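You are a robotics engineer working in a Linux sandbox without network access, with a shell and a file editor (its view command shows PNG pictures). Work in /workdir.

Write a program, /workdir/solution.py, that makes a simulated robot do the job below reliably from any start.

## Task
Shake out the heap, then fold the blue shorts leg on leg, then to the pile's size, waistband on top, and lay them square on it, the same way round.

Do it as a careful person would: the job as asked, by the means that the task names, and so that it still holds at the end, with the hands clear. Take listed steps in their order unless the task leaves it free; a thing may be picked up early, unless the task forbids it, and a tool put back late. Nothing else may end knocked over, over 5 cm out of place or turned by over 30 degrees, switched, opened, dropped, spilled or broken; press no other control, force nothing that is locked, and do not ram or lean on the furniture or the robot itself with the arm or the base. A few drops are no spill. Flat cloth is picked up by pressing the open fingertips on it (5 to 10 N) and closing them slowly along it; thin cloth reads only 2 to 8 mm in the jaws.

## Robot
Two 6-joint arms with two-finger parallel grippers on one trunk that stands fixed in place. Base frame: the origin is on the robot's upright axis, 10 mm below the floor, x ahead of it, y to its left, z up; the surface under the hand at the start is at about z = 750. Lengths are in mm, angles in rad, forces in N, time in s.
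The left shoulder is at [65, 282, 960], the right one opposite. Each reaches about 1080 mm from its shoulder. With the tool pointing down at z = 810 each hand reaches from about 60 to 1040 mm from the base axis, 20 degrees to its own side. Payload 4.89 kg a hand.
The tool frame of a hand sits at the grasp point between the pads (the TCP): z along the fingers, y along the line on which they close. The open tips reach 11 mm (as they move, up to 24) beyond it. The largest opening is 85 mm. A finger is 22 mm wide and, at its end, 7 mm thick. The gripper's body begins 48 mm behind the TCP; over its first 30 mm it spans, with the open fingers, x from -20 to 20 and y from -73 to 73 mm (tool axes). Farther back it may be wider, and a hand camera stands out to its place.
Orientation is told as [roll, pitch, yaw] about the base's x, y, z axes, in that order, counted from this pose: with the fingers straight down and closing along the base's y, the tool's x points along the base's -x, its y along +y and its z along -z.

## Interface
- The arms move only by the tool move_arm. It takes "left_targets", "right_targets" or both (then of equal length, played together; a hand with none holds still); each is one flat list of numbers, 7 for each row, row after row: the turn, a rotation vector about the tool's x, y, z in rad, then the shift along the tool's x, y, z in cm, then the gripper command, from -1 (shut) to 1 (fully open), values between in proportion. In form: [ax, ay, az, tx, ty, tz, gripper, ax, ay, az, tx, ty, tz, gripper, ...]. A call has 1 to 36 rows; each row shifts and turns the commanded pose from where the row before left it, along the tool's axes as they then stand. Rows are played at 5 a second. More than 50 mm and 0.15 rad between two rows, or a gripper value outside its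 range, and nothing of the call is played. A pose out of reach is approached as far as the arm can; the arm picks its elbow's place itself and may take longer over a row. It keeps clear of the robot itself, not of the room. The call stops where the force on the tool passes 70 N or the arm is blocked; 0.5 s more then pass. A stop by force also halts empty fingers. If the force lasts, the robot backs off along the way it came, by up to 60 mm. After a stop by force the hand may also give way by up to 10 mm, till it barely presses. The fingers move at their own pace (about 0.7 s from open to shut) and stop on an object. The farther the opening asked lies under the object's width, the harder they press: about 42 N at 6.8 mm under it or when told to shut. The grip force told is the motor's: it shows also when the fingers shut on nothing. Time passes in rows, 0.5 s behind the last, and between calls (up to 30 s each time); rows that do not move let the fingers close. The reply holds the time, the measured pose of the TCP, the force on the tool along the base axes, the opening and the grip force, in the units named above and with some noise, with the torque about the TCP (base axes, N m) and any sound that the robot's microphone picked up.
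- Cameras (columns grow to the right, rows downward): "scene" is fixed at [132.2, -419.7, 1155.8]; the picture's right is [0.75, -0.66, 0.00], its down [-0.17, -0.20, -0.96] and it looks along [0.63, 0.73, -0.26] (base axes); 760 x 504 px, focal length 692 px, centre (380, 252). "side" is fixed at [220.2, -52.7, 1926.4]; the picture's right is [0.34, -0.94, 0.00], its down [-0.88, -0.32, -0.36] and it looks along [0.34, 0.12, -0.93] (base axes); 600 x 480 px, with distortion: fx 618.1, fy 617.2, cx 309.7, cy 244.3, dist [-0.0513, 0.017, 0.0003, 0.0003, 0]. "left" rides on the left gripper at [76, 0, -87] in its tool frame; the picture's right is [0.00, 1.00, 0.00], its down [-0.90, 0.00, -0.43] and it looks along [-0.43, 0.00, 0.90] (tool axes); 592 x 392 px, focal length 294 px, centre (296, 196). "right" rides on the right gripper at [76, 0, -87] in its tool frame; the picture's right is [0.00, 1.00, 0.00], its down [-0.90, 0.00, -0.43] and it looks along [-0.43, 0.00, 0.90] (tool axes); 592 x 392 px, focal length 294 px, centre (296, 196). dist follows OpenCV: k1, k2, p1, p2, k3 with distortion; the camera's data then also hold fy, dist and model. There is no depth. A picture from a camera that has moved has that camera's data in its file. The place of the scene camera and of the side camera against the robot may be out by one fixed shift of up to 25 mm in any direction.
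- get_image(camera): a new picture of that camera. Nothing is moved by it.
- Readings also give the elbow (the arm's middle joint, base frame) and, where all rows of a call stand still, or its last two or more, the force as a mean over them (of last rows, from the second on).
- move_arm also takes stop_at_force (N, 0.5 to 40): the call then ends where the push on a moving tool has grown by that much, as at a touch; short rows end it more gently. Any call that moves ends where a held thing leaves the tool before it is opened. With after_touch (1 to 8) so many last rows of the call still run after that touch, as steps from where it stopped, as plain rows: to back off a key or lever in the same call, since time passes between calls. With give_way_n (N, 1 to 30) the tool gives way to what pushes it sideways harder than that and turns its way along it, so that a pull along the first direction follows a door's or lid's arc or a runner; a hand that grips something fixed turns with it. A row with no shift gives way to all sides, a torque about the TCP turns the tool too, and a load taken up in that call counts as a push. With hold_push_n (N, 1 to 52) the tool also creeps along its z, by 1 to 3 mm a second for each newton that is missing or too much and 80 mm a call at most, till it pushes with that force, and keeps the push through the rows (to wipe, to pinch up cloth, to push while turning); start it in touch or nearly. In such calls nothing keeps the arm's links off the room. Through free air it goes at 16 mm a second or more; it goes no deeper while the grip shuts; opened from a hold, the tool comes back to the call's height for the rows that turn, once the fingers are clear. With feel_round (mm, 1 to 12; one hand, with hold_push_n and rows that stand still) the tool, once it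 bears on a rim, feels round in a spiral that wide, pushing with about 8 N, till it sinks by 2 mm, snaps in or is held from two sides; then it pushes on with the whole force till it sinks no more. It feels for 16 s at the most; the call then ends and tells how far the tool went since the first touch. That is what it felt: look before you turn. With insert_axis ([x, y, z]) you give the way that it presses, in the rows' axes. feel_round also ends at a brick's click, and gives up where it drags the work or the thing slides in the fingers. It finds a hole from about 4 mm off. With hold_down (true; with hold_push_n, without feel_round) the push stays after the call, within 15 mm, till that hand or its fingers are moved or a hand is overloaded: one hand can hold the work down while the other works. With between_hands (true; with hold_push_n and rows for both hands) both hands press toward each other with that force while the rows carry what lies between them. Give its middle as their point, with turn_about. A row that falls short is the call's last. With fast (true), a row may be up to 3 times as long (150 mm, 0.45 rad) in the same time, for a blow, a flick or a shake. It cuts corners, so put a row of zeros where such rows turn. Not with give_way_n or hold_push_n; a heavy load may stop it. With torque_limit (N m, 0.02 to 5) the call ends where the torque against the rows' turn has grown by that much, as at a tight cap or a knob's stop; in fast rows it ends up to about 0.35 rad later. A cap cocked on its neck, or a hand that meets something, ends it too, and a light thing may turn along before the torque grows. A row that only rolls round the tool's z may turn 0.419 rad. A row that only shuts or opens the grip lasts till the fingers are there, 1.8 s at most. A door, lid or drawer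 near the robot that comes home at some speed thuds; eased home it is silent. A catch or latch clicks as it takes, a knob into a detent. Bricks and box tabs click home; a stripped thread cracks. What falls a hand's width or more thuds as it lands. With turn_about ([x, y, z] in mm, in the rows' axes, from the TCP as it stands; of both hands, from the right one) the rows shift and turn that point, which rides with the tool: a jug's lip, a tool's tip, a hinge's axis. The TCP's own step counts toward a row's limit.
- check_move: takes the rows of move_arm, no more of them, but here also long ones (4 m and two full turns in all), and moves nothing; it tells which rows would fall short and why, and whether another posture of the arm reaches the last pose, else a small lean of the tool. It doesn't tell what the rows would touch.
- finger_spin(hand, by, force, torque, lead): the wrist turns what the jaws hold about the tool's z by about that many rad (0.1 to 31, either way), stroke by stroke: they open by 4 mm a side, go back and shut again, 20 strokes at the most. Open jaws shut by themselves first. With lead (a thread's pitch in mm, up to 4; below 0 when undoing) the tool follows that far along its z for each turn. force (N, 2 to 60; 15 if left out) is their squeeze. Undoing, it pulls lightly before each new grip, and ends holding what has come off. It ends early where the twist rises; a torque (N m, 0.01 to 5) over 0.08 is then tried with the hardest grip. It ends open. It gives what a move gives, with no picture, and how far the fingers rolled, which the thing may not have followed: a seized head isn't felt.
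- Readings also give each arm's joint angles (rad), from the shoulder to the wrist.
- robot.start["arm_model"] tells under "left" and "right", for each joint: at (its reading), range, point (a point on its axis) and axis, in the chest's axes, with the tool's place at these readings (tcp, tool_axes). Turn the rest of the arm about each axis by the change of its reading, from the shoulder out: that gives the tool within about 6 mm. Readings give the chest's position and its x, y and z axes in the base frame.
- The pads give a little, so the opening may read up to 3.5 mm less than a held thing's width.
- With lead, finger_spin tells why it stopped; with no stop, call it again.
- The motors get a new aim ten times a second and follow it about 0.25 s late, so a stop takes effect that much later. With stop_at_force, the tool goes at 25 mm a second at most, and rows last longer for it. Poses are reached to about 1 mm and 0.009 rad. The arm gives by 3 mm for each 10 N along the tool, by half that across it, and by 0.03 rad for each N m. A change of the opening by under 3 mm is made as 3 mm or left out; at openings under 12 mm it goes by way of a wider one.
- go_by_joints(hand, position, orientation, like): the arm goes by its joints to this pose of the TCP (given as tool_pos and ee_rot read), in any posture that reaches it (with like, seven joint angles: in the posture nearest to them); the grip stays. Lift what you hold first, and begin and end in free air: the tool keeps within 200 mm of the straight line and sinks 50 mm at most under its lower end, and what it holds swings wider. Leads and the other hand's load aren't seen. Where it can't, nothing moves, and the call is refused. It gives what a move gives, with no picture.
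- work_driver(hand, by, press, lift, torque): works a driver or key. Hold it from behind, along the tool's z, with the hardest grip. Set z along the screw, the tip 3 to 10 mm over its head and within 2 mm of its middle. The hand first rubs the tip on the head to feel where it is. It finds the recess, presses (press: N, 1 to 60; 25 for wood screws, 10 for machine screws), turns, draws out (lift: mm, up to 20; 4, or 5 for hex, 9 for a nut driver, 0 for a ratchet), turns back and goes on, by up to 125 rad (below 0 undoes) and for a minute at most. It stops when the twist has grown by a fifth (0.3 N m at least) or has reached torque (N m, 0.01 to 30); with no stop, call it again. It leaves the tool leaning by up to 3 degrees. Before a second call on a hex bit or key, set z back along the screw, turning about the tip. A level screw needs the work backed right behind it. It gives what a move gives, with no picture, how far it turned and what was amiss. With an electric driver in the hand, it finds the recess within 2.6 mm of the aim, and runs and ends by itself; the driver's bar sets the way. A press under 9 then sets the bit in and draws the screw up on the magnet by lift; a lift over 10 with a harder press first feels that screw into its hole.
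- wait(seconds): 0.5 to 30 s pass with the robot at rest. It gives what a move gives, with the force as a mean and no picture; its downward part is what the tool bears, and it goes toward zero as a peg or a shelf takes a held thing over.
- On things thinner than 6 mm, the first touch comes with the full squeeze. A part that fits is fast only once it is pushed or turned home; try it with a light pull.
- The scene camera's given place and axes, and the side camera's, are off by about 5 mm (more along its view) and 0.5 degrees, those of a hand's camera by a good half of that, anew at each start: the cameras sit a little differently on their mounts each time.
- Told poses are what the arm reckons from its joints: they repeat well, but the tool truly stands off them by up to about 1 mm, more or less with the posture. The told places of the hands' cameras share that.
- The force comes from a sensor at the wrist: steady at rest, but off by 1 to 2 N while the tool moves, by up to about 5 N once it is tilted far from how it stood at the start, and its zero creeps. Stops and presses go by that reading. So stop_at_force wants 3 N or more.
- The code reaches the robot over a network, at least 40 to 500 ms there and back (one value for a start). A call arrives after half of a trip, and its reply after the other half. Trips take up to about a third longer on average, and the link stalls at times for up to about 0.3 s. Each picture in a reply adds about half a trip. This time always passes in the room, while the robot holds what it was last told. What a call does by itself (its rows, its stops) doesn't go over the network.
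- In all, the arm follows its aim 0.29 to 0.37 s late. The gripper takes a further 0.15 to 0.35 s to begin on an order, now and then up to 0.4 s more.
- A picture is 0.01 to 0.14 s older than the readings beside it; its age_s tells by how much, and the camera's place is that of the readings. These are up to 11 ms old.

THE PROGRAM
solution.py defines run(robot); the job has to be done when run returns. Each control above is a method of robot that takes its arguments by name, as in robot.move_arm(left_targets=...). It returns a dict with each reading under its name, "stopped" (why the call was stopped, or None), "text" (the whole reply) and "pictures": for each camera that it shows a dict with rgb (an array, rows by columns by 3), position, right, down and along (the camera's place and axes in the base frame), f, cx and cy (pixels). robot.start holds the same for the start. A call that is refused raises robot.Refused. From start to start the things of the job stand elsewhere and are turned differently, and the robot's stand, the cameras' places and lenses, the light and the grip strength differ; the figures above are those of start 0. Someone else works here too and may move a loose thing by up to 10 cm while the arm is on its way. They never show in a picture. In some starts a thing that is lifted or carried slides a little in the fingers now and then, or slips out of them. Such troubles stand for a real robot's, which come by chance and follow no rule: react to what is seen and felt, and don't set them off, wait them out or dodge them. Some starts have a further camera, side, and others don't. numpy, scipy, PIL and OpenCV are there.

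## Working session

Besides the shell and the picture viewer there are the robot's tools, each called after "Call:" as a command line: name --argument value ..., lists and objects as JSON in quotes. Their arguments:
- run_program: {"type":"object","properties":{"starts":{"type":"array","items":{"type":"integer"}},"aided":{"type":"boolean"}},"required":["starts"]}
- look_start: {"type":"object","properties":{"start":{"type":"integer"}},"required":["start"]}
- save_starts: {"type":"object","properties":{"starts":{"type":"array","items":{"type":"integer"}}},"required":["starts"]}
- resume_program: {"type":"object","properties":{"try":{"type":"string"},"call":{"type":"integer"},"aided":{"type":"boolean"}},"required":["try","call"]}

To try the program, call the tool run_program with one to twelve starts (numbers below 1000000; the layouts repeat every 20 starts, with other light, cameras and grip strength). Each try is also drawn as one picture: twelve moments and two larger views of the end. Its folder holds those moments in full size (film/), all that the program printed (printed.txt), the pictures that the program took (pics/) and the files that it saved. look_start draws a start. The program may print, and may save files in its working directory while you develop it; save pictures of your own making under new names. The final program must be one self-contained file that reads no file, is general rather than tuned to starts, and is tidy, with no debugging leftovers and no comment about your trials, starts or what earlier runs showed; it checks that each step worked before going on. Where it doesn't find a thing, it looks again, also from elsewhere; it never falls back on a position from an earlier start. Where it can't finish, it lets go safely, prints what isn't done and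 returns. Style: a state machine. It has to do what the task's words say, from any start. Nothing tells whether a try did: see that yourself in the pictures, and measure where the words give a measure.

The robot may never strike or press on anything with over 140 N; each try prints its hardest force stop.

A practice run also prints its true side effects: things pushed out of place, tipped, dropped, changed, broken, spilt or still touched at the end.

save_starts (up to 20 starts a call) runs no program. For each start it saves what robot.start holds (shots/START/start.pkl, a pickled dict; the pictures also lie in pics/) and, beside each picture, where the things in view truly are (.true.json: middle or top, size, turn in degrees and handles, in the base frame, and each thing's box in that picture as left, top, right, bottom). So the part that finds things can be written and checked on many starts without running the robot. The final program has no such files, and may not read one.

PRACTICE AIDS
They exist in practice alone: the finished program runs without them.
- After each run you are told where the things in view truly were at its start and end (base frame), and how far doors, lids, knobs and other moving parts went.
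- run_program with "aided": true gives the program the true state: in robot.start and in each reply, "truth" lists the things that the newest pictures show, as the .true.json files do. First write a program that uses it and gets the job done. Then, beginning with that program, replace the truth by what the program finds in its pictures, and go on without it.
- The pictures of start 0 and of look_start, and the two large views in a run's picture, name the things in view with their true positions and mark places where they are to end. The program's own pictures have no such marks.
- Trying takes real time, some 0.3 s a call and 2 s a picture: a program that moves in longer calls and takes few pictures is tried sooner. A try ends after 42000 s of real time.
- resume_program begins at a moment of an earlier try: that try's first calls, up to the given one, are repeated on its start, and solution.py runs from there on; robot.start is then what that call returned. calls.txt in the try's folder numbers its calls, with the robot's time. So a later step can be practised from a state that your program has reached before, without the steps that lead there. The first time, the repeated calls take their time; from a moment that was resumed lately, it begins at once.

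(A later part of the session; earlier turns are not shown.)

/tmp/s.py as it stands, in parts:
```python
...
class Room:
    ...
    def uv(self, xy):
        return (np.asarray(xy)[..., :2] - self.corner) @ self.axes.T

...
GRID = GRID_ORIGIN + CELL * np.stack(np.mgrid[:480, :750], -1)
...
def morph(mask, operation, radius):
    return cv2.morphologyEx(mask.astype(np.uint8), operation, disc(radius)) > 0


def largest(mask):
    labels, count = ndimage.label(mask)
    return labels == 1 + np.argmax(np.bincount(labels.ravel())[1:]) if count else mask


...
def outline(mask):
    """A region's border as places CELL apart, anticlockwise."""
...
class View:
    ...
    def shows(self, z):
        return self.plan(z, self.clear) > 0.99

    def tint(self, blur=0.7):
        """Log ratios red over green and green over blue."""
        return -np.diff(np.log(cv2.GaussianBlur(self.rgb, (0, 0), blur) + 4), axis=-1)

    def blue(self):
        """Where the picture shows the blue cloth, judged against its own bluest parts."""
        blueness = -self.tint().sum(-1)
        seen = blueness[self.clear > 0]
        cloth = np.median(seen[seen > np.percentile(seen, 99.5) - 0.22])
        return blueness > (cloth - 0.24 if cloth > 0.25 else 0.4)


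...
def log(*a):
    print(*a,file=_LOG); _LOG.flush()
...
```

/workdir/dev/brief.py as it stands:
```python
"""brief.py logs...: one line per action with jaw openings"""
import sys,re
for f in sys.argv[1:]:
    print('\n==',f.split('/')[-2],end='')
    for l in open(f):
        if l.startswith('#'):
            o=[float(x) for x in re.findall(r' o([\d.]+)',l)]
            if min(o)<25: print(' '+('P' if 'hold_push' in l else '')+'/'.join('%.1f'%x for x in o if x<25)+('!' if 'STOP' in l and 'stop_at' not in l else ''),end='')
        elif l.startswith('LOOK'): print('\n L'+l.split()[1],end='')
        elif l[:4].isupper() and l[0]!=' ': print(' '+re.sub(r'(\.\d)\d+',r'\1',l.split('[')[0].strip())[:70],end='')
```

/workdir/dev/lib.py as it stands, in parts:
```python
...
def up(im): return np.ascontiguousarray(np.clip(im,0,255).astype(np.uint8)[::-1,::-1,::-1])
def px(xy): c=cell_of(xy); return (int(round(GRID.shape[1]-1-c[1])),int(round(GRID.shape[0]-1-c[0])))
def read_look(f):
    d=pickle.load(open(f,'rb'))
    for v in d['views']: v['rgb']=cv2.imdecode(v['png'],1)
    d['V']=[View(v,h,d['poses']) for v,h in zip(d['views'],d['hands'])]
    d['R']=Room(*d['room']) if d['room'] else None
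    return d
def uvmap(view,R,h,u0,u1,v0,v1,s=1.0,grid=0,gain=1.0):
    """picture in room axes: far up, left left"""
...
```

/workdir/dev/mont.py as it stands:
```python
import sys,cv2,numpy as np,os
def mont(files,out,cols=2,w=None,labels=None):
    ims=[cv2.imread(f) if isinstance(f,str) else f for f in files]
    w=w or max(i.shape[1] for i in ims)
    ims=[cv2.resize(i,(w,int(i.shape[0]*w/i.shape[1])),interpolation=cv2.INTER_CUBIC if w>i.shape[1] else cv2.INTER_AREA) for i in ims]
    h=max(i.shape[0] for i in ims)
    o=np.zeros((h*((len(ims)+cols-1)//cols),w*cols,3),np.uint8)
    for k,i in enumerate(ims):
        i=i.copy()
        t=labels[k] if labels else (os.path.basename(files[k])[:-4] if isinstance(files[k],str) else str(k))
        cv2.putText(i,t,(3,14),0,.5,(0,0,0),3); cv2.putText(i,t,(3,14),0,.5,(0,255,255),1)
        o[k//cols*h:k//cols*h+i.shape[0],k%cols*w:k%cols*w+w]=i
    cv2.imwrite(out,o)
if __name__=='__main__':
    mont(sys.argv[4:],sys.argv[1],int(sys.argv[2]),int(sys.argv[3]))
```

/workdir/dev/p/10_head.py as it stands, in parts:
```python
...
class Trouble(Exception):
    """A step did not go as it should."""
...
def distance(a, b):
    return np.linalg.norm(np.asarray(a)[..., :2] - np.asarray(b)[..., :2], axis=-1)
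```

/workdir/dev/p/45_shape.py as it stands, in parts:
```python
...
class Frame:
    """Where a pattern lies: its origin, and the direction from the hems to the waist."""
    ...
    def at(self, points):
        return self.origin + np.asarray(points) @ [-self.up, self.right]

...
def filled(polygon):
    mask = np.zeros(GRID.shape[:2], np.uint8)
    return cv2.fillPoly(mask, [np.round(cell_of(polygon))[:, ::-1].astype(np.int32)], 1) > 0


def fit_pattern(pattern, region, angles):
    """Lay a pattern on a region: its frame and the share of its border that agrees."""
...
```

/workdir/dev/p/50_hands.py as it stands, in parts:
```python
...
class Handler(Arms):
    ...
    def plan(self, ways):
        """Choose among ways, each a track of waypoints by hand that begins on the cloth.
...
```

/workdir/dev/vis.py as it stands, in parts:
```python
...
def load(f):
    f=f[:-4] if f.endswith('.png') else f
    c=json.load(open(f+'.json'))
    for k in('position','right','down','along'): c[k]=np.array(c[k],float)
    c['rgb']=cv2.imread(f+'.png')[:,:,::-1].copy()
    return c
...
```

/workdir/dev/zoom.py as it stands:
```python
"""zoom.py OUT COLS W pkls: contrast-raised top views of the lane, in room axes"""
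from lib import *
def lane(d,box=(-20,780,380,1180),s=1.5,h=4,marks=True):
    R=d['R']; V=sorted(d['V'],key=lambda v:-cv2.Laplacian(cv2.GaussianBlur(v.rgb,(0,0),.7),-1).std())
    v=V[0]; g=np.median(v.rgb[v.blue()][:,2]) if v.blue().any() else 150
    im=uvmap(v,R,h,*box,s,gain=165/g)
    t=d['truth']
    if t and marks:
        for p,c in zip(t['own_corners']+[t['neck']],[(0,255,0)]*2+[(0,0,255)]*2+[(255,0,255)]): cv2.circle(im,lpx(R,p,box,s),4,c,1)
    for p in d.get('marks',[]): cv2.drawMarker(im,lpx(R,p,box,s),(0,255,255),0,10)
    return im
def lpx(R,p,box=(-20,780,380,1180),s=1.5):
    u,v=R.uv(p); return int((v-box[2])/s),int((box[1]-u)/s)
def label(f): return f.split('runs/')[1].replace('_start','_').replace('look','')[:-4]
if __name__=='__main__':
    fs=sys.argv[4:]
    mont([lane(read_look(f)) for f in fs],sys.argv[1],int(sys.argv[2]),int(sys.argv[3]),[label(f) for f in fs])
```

View /workdir/v/a.png

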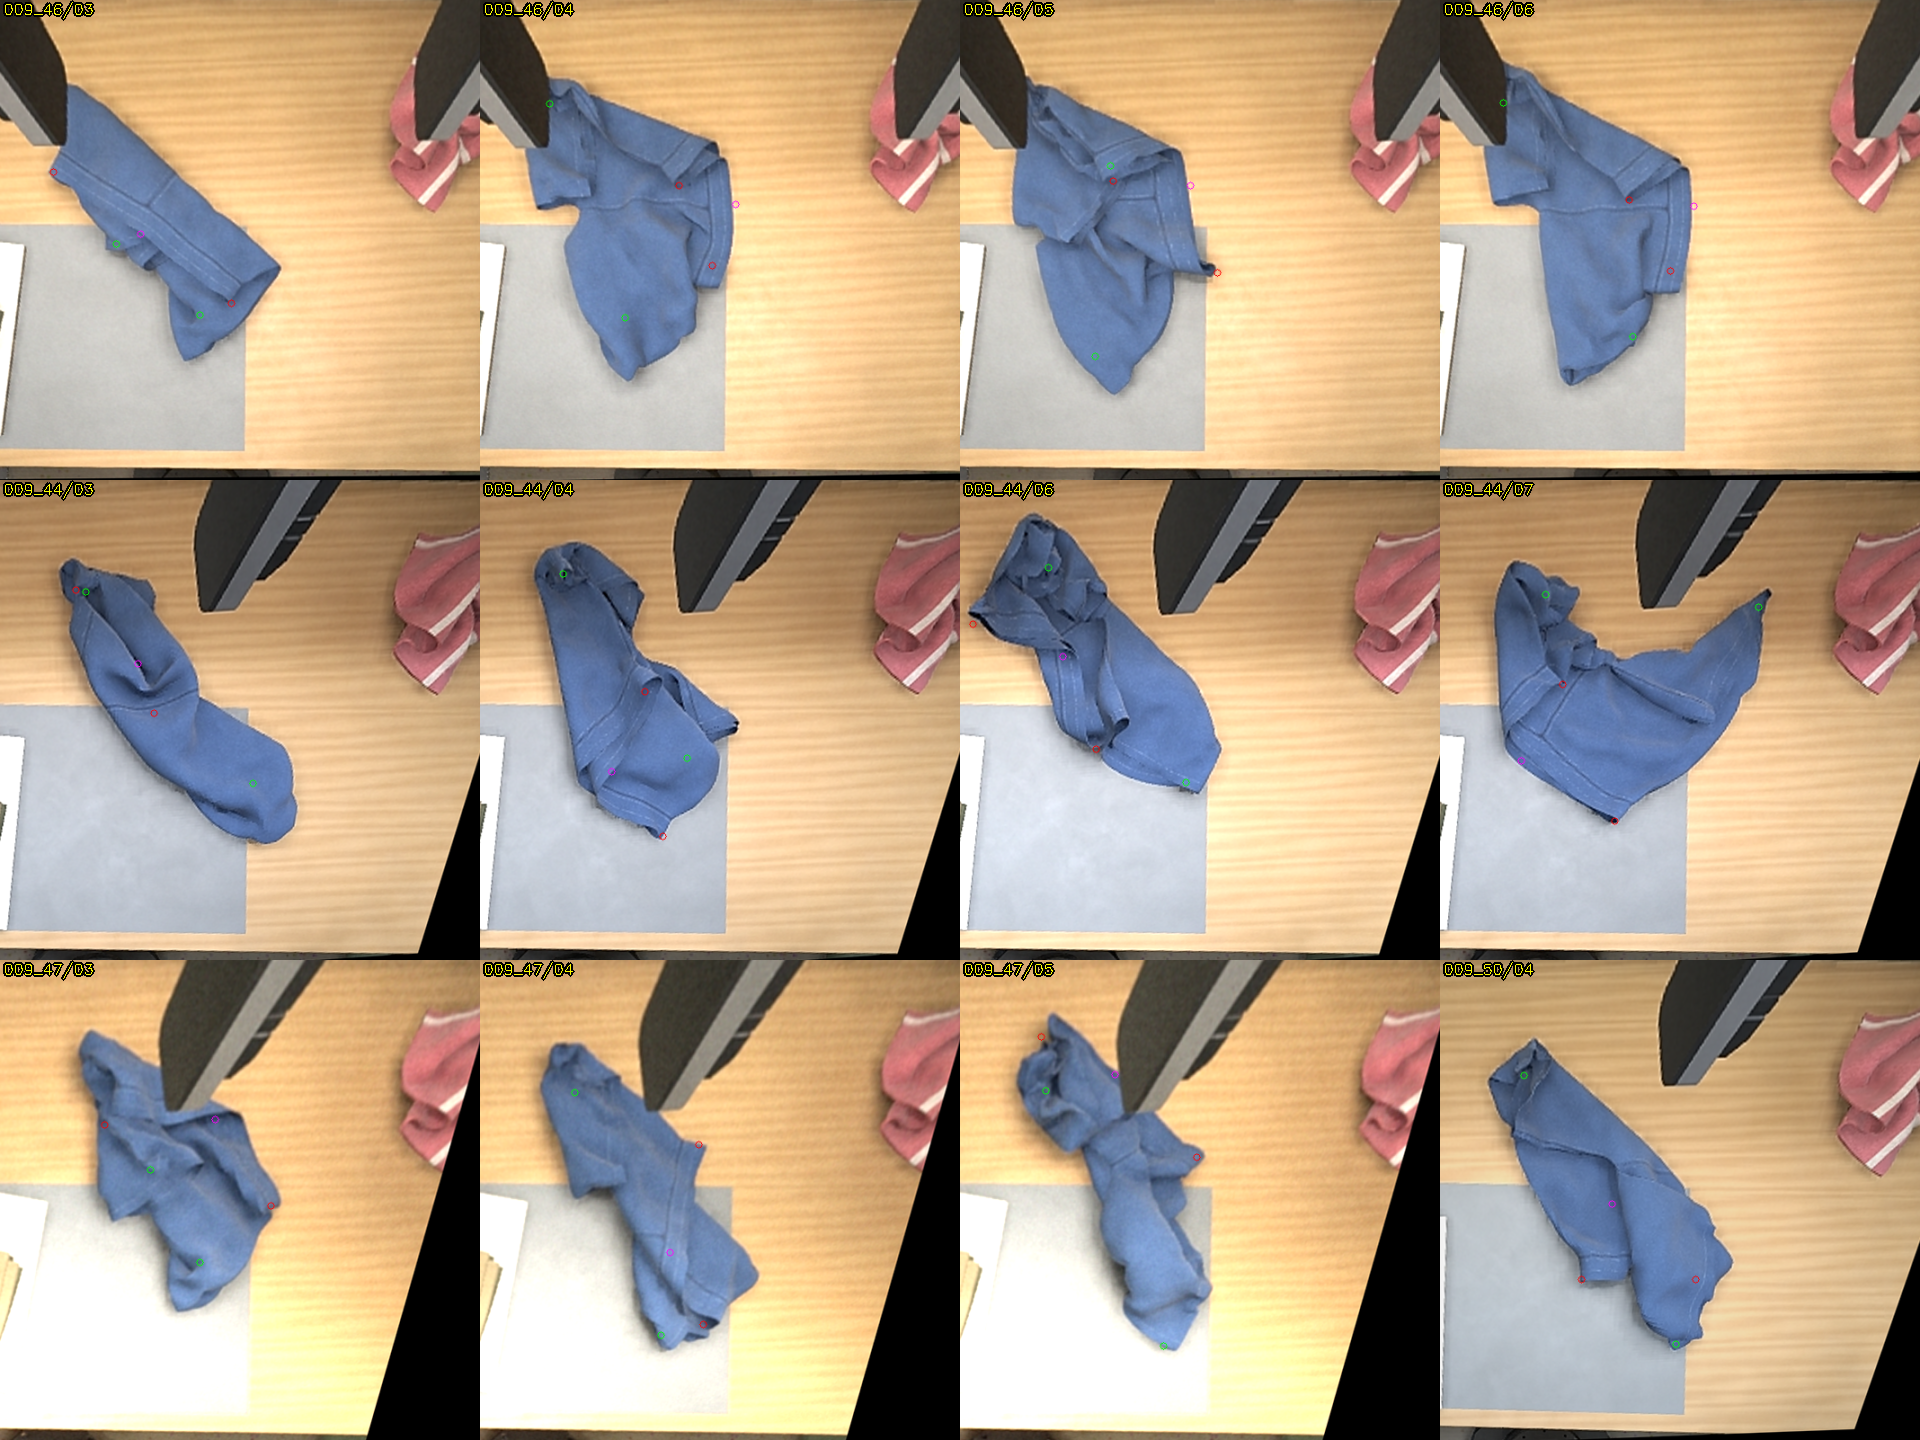

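```bash
cd /workdir/dev; python brief.py ../runs/009_start4[02]/log.txt ../runs/009_start51/log.txt | cut -c1-200; cat > t5.py <<'E'
from lib import *
ims=[];lab=[]
for s in range(40,52):
    d=read_look(f'../runs/009_start{s}/look02.pkl'); ims.append(uvmap(d['V'][0],d['R'],40,-20,480,0,520,1.4)); lab.append(str(s))
mont(ims,'../v/a.png',4,372,lab)
E
python t5.py; grep -n "T \[" ../runs/009_start41/log.txt | tail -3; python -c "
import json;print([ {k:v for k,v in t.items() if k!='box'} for t in json.load(open('/workdir/shots/0/pics/000_side.true.json'))['things'] if 'shorts' in t['name']])"
```

```text
== 009_start40 VAR 0
 L1 ROOM
 L2 STATE heap area 45252 long 308.0 depth 266.5 SINGLE P8.4 7.2 7.2 7.6
 L3 STATE single area 82784 long 508.7 depth 461.8 SINGLE P7.6 7.2 7.2 7.2
 L4 STATE single area 91476 long 551.3 depth 532.3 SINGLE P8.8 0.0! 0.0 0.0
 L5
== 009_start42 VAR 1
 L1 ROOM
 L2 STATE heap area 48680 long 299.5 depth 278.2 SINGLE P6.5 5.7 0.0! 0.0
 L3
== 009_start51 VAR 1
 L1 ROOM
 L2 STATE heap area 47984 long 301.6 depth 281.9 SINGLE P6.5 5.4 0.0! 0.0
 L3
146:      T [[363, -569, 754], [481, -72, 740], [814, -143, 752], [792, -517, 763], [794, -329, 771]] 0.85 777.0
148:      T [[363, -569, 754], [481, -72, 740], [813, -147, 769], [799, -503, 775], [838, -331, 753]] 0.88 776.0
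150:      T [[363, -569, 754], [481, -72, 740], [841, -142, 761], [814, -513, 758], [838, -332, 753]] 0.89 772.0
[{'name': 'blue shorts', 'centre': [625.0, 83.0, 780.0], 'corners': [[495.0, 193.0, 780.0], [551.0, -12.0, 767.0], [683.0, -54.0, 820.0], [765.0, 145.0, 751.0]], 'top_z': 844.0, 'own_corners': [[602.0, 130.0, 751.0], [600.0, 17.0, 751.0], [574.0, 24.0, 778.0], [571.0, 102.0, 751.0]], 'lies_open': 0.21, 'neck': [651.0, 1.0, 799.0]}, {'name': 'folded shorts', 'centre': [436.0, 412.0, 783.0], 'size': [317.0, 278.0, 16.0], 'yaw': -79.0, 'tilt': 0, 'foot_top_z': [775.0, 791.0]}, {'name': 'folded shorts', 'centre': [432.0, 403.0, 766.0], 'size': [317.0, 278.0, 16.0], 'yaw': -81.0, 'tilt': 0, 'foot_top_z': [755.0, 777.0]}]
```

View /workdir/v/a.png

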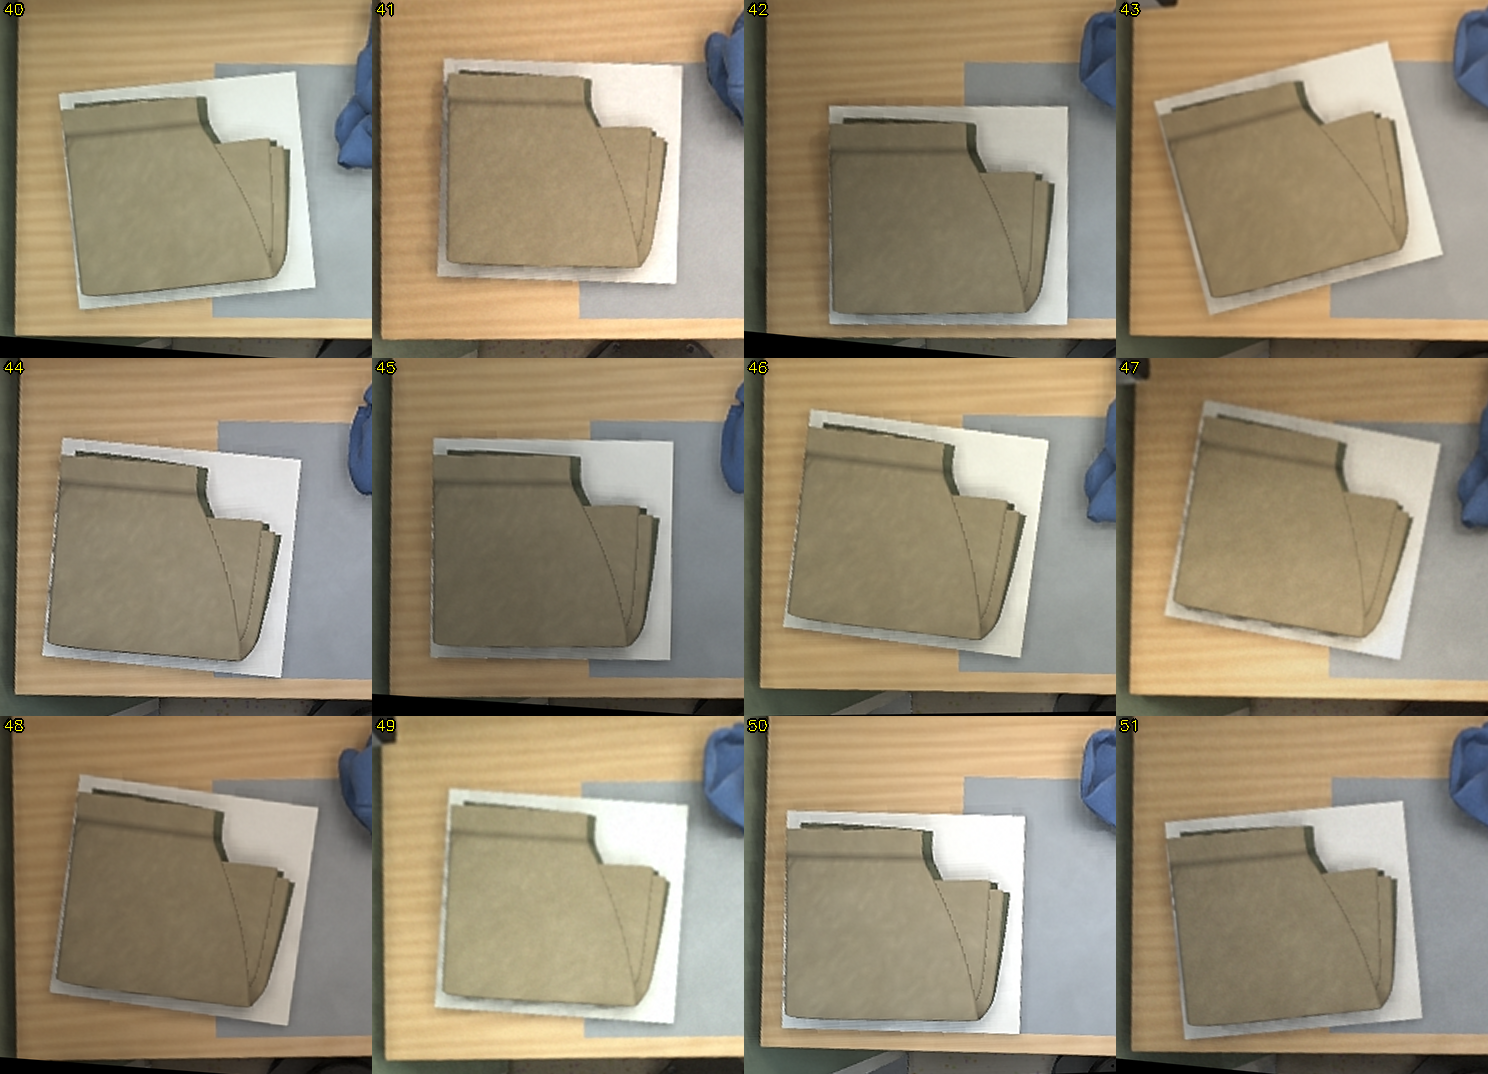

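```bash
cd /workdir/dev; cat >> p/45_shape.py <<'E'
# A folded pair seen from above: the waist lies on the legs, which show at one side.
PACKET = np.array([[0, 0], [0, 188], [40, 192], [72, 210], [72, 288], [86, 308], [180, 295],
                   [240, 283], [267, 268], [267, 0]], float)


def find_pile(view, room, z):
    """The frame of the pile's top garment, and its depth and width."""
    colour = np.log(view.plan(z) + 4)
    u, v = np.moveaxis(room.uv(GRID), -1, 0)
    shown = view.shows(z) & (u > -5) & (u < room.DEPTH) & (v > 30)
    shown &= ~morph(view.plan(z, view.blue()) > 0.5, cv2.MORPH_DILATE, 6)
    red = cv2.medianBlur(colour[..., 0], 5)
    slopes = [np.clip(cv2.Sobel(red, -1, *order) / 8, -0.06, 0.06) * morph(shown, cv2.MORPH_ERODE, 6)
              for order in ((0, 1), (1, 0))]
    middle, best = np.array(GRID.shape[:2]) // 2, None
    for angle in np.arange(-np.pi, np.pi, 0.06):
        frame = Frame(*GRID[tuple(middle)] - Frame(0, 0, angle).at(PACKET.mean(0)), angle)
        shape = filled(frame.at(PACKET))[tuple(slice(c - 135, c + 136) for c in middle)].astype(np.float32)
        score = sum(cv2.filter2D(slope, -1, -ndimage.gaussian_filter(shape, 2, order=order))
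                    for slope, order in zip(slopes, ((1, 0), (0, 1))))
        if best is None or score.max() > best[0]:
            shift = GRID.reshape(-1, 2)[score.argmax()] - GRID[tuple(middle)]
            best = score.max(), Frame(*frame.origin + shift, angle)
    rough = filled(best[1].at(PACKET))
    core = (morph(rough, cv2.MORPH_ERODE, 16) & shown).astype(np.float32)
    own = (cv2.GaussianBlur(colour * core[..., None], (0, 0), 12)
           / (cv2.GaussianBlur(core, (0, 0), 12)[..., None] + 1e-6))
    alike = (np.abs(colour - own).max(-1) < 0.17) & morph(rough, cv2.MORPH_DILATE, 30)
    region = largest(morph(alike | (core > 0), cv2.MORPH_OPEN, 6))
    frame, share = fit_pattern(PACKET, region, [best[1].angle]) if region.any() else (None, 0)
    if share < 0.7:
        raise Trouble("the pile is not to be seen")
    low, high = np.percentile(frame.own(outline(region)), [[8, 8], [90, 99.5]], axis=0).diagonal(0, 1, 2)
    return Frame(*frame.at(low), frame.angle), high - low, share


E
cat > t6.py <<'E'
from lib import *
for s in list(range(40,52)):
    T=[t for t in json.load(open(f'/workdir/shots/{s%20}/pics/000_side.true.json'))['things'] if t['name']=='folded shorts']
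    fs=sorted(glob.glob(f'../runs/009_start{s}/look*.pkl'))
    for f in (fs[1],fs[-1]):
        d=read_look(f); R=d['R']
        for v in d['V'][:1+(f==fs[1])]:
            t=time.time()
            try: F,size,sh=find_pile(v,R,R.z+40); print(s,f[-6:-4],F.at(size/2),round(np.degrees(F.angle),1),size,round(sh,2),'|',T[0]['centre'][:2],T[0]['yaw']+90,round(time.time()-t,1))
            except Trouble as e: print(s,e)
E
python t6.py
```

```text
40 02 [432.81 409.77] 11.3 [261.8  300.05] 0.97 | [436.0, 412.0] 11.0 3.8
40 the pile is not to be seen
40 05 [432.12 410.34] 11.3 [262.02 303.12] 0.97 | [436.0, 412.0] 11.0 3.8
41 the pile is not to be seen
41 02 [522.1  195.23] -5.3 [268.4  318.77] 0.97 | [528.0, 194.0] -5.0 4.0
41 08 [517.39 203.91] -5.3 [279.19 312.15] 0.84 | [528.0, 194.0] -5.0 3.9
42 the pile is not to be seen
42 the pile is not to be seen
42 the pile is not to be seen
43 02 [503.35 343.1 ] 11.7 [268.02 304.67] 0.98 | [508.0, 337.0] 12.0 4.0
43 02 [504.66 337.23] 11.6 [264.23 311.52] 0.95 | [508.0, 337.0] 12.0 4.1
43 08 [503.73 342.29] 11.6 [267.01 302.74] 0.97 | [508.0, 337.0] 12.0 3.9
44 02 [470.53 380.29] -8.2 [264.18 300.96] 0.98 | [475.0, 376.0] -8.0 4.0
44 02 [478.27 375.02] -8.6 [267.38 314.11] 0.82 | [475.0, 376.0] -8.0 3.8
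44 10 [470.45 380.44] -8.3 [264.28 301.04] 0.98 | [475.0, 376.0] -8.0 3.9
45 02 [430.08 423.47] 4.2 [265.85 302.42] 0.98 | [439.0, 421.0] 4.0 4.0
45 the pile is not to be seen
45 09 [420.89 421.97] 4.1 [279.92 302.98] 0.88 | [439.0, 421.0] 4.0 4.0
46 02 [464.47 403.45] -7.3 [265.68 302.99] 0.98 | [464.0, 404.0] -7.0 4.0
46 02 [457.95 394.67] -6.7 [265.67 302.56] 0.76 | [464.0, 404.0] -7.0 4.0
46 10 [464.46 403.03] -6.7 [266.15 302.84] 0.98 | [464.0, 404.0] -7.0 3.9
47 02 [542.32 274.3 ] -15.0 [264.54 312.92] 0.98 | [545.0, 272.0] -14.0 3.9
47 02 [548.85 278.  ] -15.5 [268.58 318.68] 0.91 | [545.0, 272.0] -14.0 4.0
47 09 [543.71 279.81] -15.0 [264.62 324.41] 0.98 | [545.0, 272.0] -14.0 3.9
48 the pile is not to be seen
48 02 [451.65 331.59] -3.0 [264.57 303.87] 0.92 | [454.0, 342.0] -3.0 3.8
48 10 [424.6  345.22] -1.1 [241.   304.15] 0.76 | [454.0, 342.0] -3.0 3.9
49 02 [527.03 277.21] -9.7 [264.76 318.06] 0.98 | [527.0, 263.0] -9.0 3.8
49 02 [524.77 257.95] -9.9 [265.02 308.07] 0.97 | [527.0, 263.0] -9.0 3.9
49 08 [525.21 269.95] -9.7 [264.63 302.6 ] 0.98 | [527.0, 263.0] -9.0 3.7
50 02 [432.16 409.82] -2.5 [262.98 300.12] 0.98 | [433.0, 416.0] -2.0 3.6
50 the pile is not to be seen
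50 09 [432.34 409.79] -2.3 [263.43 299.67] 0.97 | [433.0, 416.0] -2.0 3.6
51 02 [427.89 384.8 ] 11.9 [264.03 300.22] 0.98 | [426.0, 385.0] 12.0 3.4
51 the pile is not to be seen
51 03 [427.48 387.74] 12.1 [263.77 305.16] 0.97 | [426.0, 385.0] 12.0 3.3
```

```bash
cd /workdir/dev; python - <<'E'
s=open('p/45_shape.py').read()
s=s[:s.index('def find_pile')]+'''def dark_packets(brightness, shown):
    """For each quarter of a turn, where a dark PACKET fits the edges in a map best."""
    slopes = [(np.clip(ndimage.gaussian_filter(brightness, 1.5, order=order), -0.06, 0.06)
               * morph(shown, cv2.MORPH_ERODE, 8))[::2, ::2] for order in ((1, 0), (0, 1))]
    cells, patch = GRID[::2, ::2].reshape(-1, 2), np.s_[:281:2, :281:2]
    middle, found = GRID[patch].mean((0, 1)), []
    for angle in np.linspace(-0.25 * np.pi, 1.75 * np.pi, 96, endpoint=False):
        corner = -Frame(0, 0, angle).at(PACKET.max(0) / 2)
        shape = filled(Frame(*middle + corner, angle).at(PACKET))[patch].astype(np.float32)
        score = sum(cv2.filter2D(slope, -1, -ndimage.gaussian_filter(shape, 1.2, order=order))
                    for slope, order in zip(slopes, ((1, 0), (0, 1))))
        found.append((score.max(), *cells[score.argmax()] + corner, angle))
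    return [Frame(*max(found[k:k + 24])[1:]) for k in range(0, 96, 24)]


def find_pile(view, room, z):
    """The frame of the pile's top garment, whose surface is at the level z."""
    brightness = np.log(view.plan(z)[..., 0] + 4)
    colour = np.dstack([brightness / 0.2, view.plan(z, view.tint()) / 0.065])
    u, v = np.moveaxis(room.uv(GRID), -1, 0)
    shown = view.shows(z) & (u > -5) & (u < room.DEPTH) & (v > 30)
    shown &= ~morph(view.plan(z, view.blue()) > 0.5, cv2.MORPH_DILATE, 6)
    best = None, 0.7
    for frame in dark_packets(brightness, shown):
        rough = filled(frame.at(PACKET))
        core = (morph(rough, cv2.MORPH_ERODE, 16) & shown).astype(np.float32)
        own = (cv2.GaussianBlur(colour * core[..., None], (0, 0), 12)
               / (cv2.GaussianBlur(core, (0, 0), 12)[..., None] + 1e-6))
        alike = (np.abs(colour - own).max(-1) < 1) & morph(rough, cv2.MORPH_DILATE, 30) & shown
        region = largest(morph(morph(alike, cv2.MORPH_OPEN, 4) | (core > 0), cv2.MORPH_CLOSE, 8))
        if region.any():
            best = max(best, fit_pattern(PACKET, region, [frame.angle]), key=lambda fit: fit[1])
    if best[0] is None:
        raise Trouble("the pile is not to be seen")
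    return best


'''
open('p/45_shape.py','w').write(s)
E
cat > t6.py <<'E'
from lib import *
for s in list(range(40,52)):
    T=[t for t in json.load(open(f'/workdir/shots/{s%20}/pics/000_side.true.json'))['things'] if t['name']=='folded shorts']
    fs=sorted(glob.glob(f'../runs/009_start{s}/look*.pkl')); print(s,end=' ')
    for f in (fs[1],fs[-1]):
        d=read_look(f); R=d['R']
        for v in d['V'][:1+(f==fs[1])]:
            t=time.time()
            try: F,sh=find_pile(v,R,R.z+40); print(np.round(F.own(np.array(T[0]['centre'][:2]))),round(np.degrees(F.angle)-T[0]['yaw']-90,1),round(sh,2),end=' | ')
            except Trouble as e: print(e,end=' | ')
    print(round(time.time()-t,1))
E
python t6.py
```

```text
40 [129. 150.] 0.1 0.98 | the pile is not to be seen | [129. 150.] 0.3 0.97 | 1.2
41 [131. 152.] -0.1 0.98 | [128. 146.] -0.6 0.98 | [130. 153.] -0.1 0.98 | 1.2
42 [138. 152.] -0.3 0.98 | the pile is not to be seen | [138. 152.] -0.2 0.98 | 1.2
43 [130. 158.] -0.4 0.98 | [130. 152.] -0.7 0.96 | [130. 158.] -0.6 0.98 | 1.2
44 [128. 155.] -0.3 0.99 | [137. 149.] -0.5 0.81 | [128. 155.] -0.3 0.99 | 1.2
45 [125. 155.] -0.1 0.99 | the pile is not to be seen | [125. 155.] -0.1 0.98 | 1.2
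46 [134. 152.] -0.3 0.98 | [129. 141.] 0.3 0.76 | [134. 152.] -0.2 0.98 | 1.2
47 [129. 147.] -1.2 0.98 | [137. 153.] -1.3 0.96 | [129. 147.] -1.0 0.98 | 1.2
48 [131. 154.] 0.0 0.98 | [132. 142.] 0.3 0.93 | [131. 154.] 0.1 0.98 | 1.3
49 [130. 157.] -0.9 0.99 | [132. 146.] -1.2 0.98 | [129. 157.] -0.7 0.98 | 1.3
50 [133. 145.] -0.4 0.98 | the pile is not to be seen | the pile is not to be seen | 1.2
51 [135. 151.] -0.2 0.98 | the pile is not to be seen | [135. 152.] -0.0 0.98 | 1.2
```

```bash
cd /workdir/dev; cat > t7.py <<'E'
from lib import *
d=read_look('../runs/009_start50/look09.pkl'); R=d['R']; view=d['V'][0]; z=R.z+40
im=up(view.plan(z)); brightness = np.log(view.plan(z)[..., 0] + 4)
u, v = np.moveaxis(R.uv(GRID), -1, 0)
shown = view.shows(z) & (u > -5) & (u < R.DEPTH) & (v > 30)
shown &= ~morph(view.plan(z, view.blue()) > 0.5, cv2.MORPH_DILATE, 6)
for F in dark_packets(brightness,shown): cv2.polylines(im,[np.array([px(p) for p in F.at(PACKET)])],True,(0,0,255))
mont([im,up(np.dstack([shown*255]*3))],'../v/a.png',2,500)
E
python t7.py
```

```text
(no output)
```

View /workdir/v/a.png

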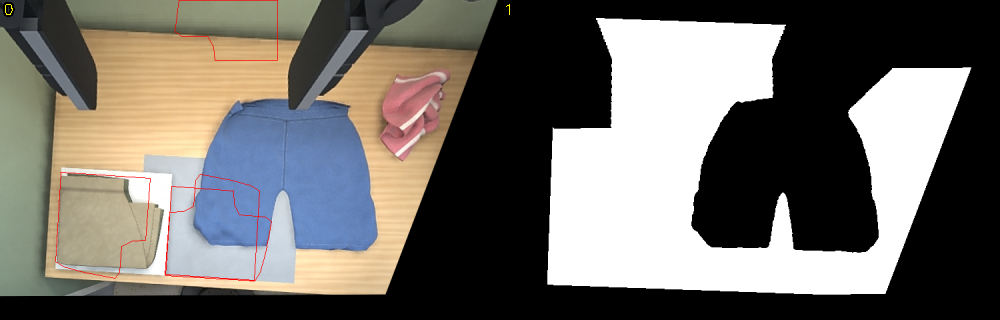

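```bash
cd /workdir/dev; python - <<'E'
s=open('p/45_shape.py').read()
s=s.replace("order=order), -0.06, 0.06)","order=order), -0.12, 0.12)")
s=s.replace('''zip(slopes, ((1, 0), (0, 1))))
        found''','''zip(slopes, ((1, 0), (0, 1))))
        score *= cv2.filter2D(shown[::2, ::2].astype(np.float32), -1, shape) ** 2
        found''')
s=s.replace("cv2.MORPH_DILATE, 6)\n    best","cv2.MORPH_DILATE, 8)\n    best")
open('p/45_shape.py','w').write(s)
E
cat > t6.py <<'E'
from lib import *
for s in list(range(40,52)):
    T=[t for t in json.load(open(f'/workdir/shots/{s%20}/pics/000_side.true.json'))['things'] if t['name']=='folded shorts']
    fs=sorted(glob.glob(f'../runs/009_start{s}/look*.pkl')); print(s,end=' ')
    for f in fs[1:]:
        d=read_look(f); R=d['R']
        try: F,sh=find_pile(d['V'][0],R,R.z+40); print(int(distance(F.own(np.array(T[0]['centre'][:2])),(133,154))),end=' ')
        except Trouble as e: print('X',end=' ')
    print()
E
python t6.py; python zoom.py ../v/a.png 4 480 ../runs/009_start41/look0[68].pkl ../runs/009_start49/look0[68].pkl ../runs/009_start47/look0[89].pkl ../runs/009_start50/look0[89].pkl
```

```text
40 5 5 5 6 
41 2 2 2 2 2 2 2 
42 5 5 
43 4 4 5 6 5 5 5 
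44 4 4 4 4 4 4 5 4 4 
45 8 8 8 8 8 8 8 8 
46 2 2 2 2 2 2 2 2 2 
47 8 8 8 7 8 7 8 7 
48 1 1 1 1 1 1 2 1 1 
49 3 3 4 4 4 3 4 
50 8 8 8 8 8 8 8 8 
51 3 2 
```

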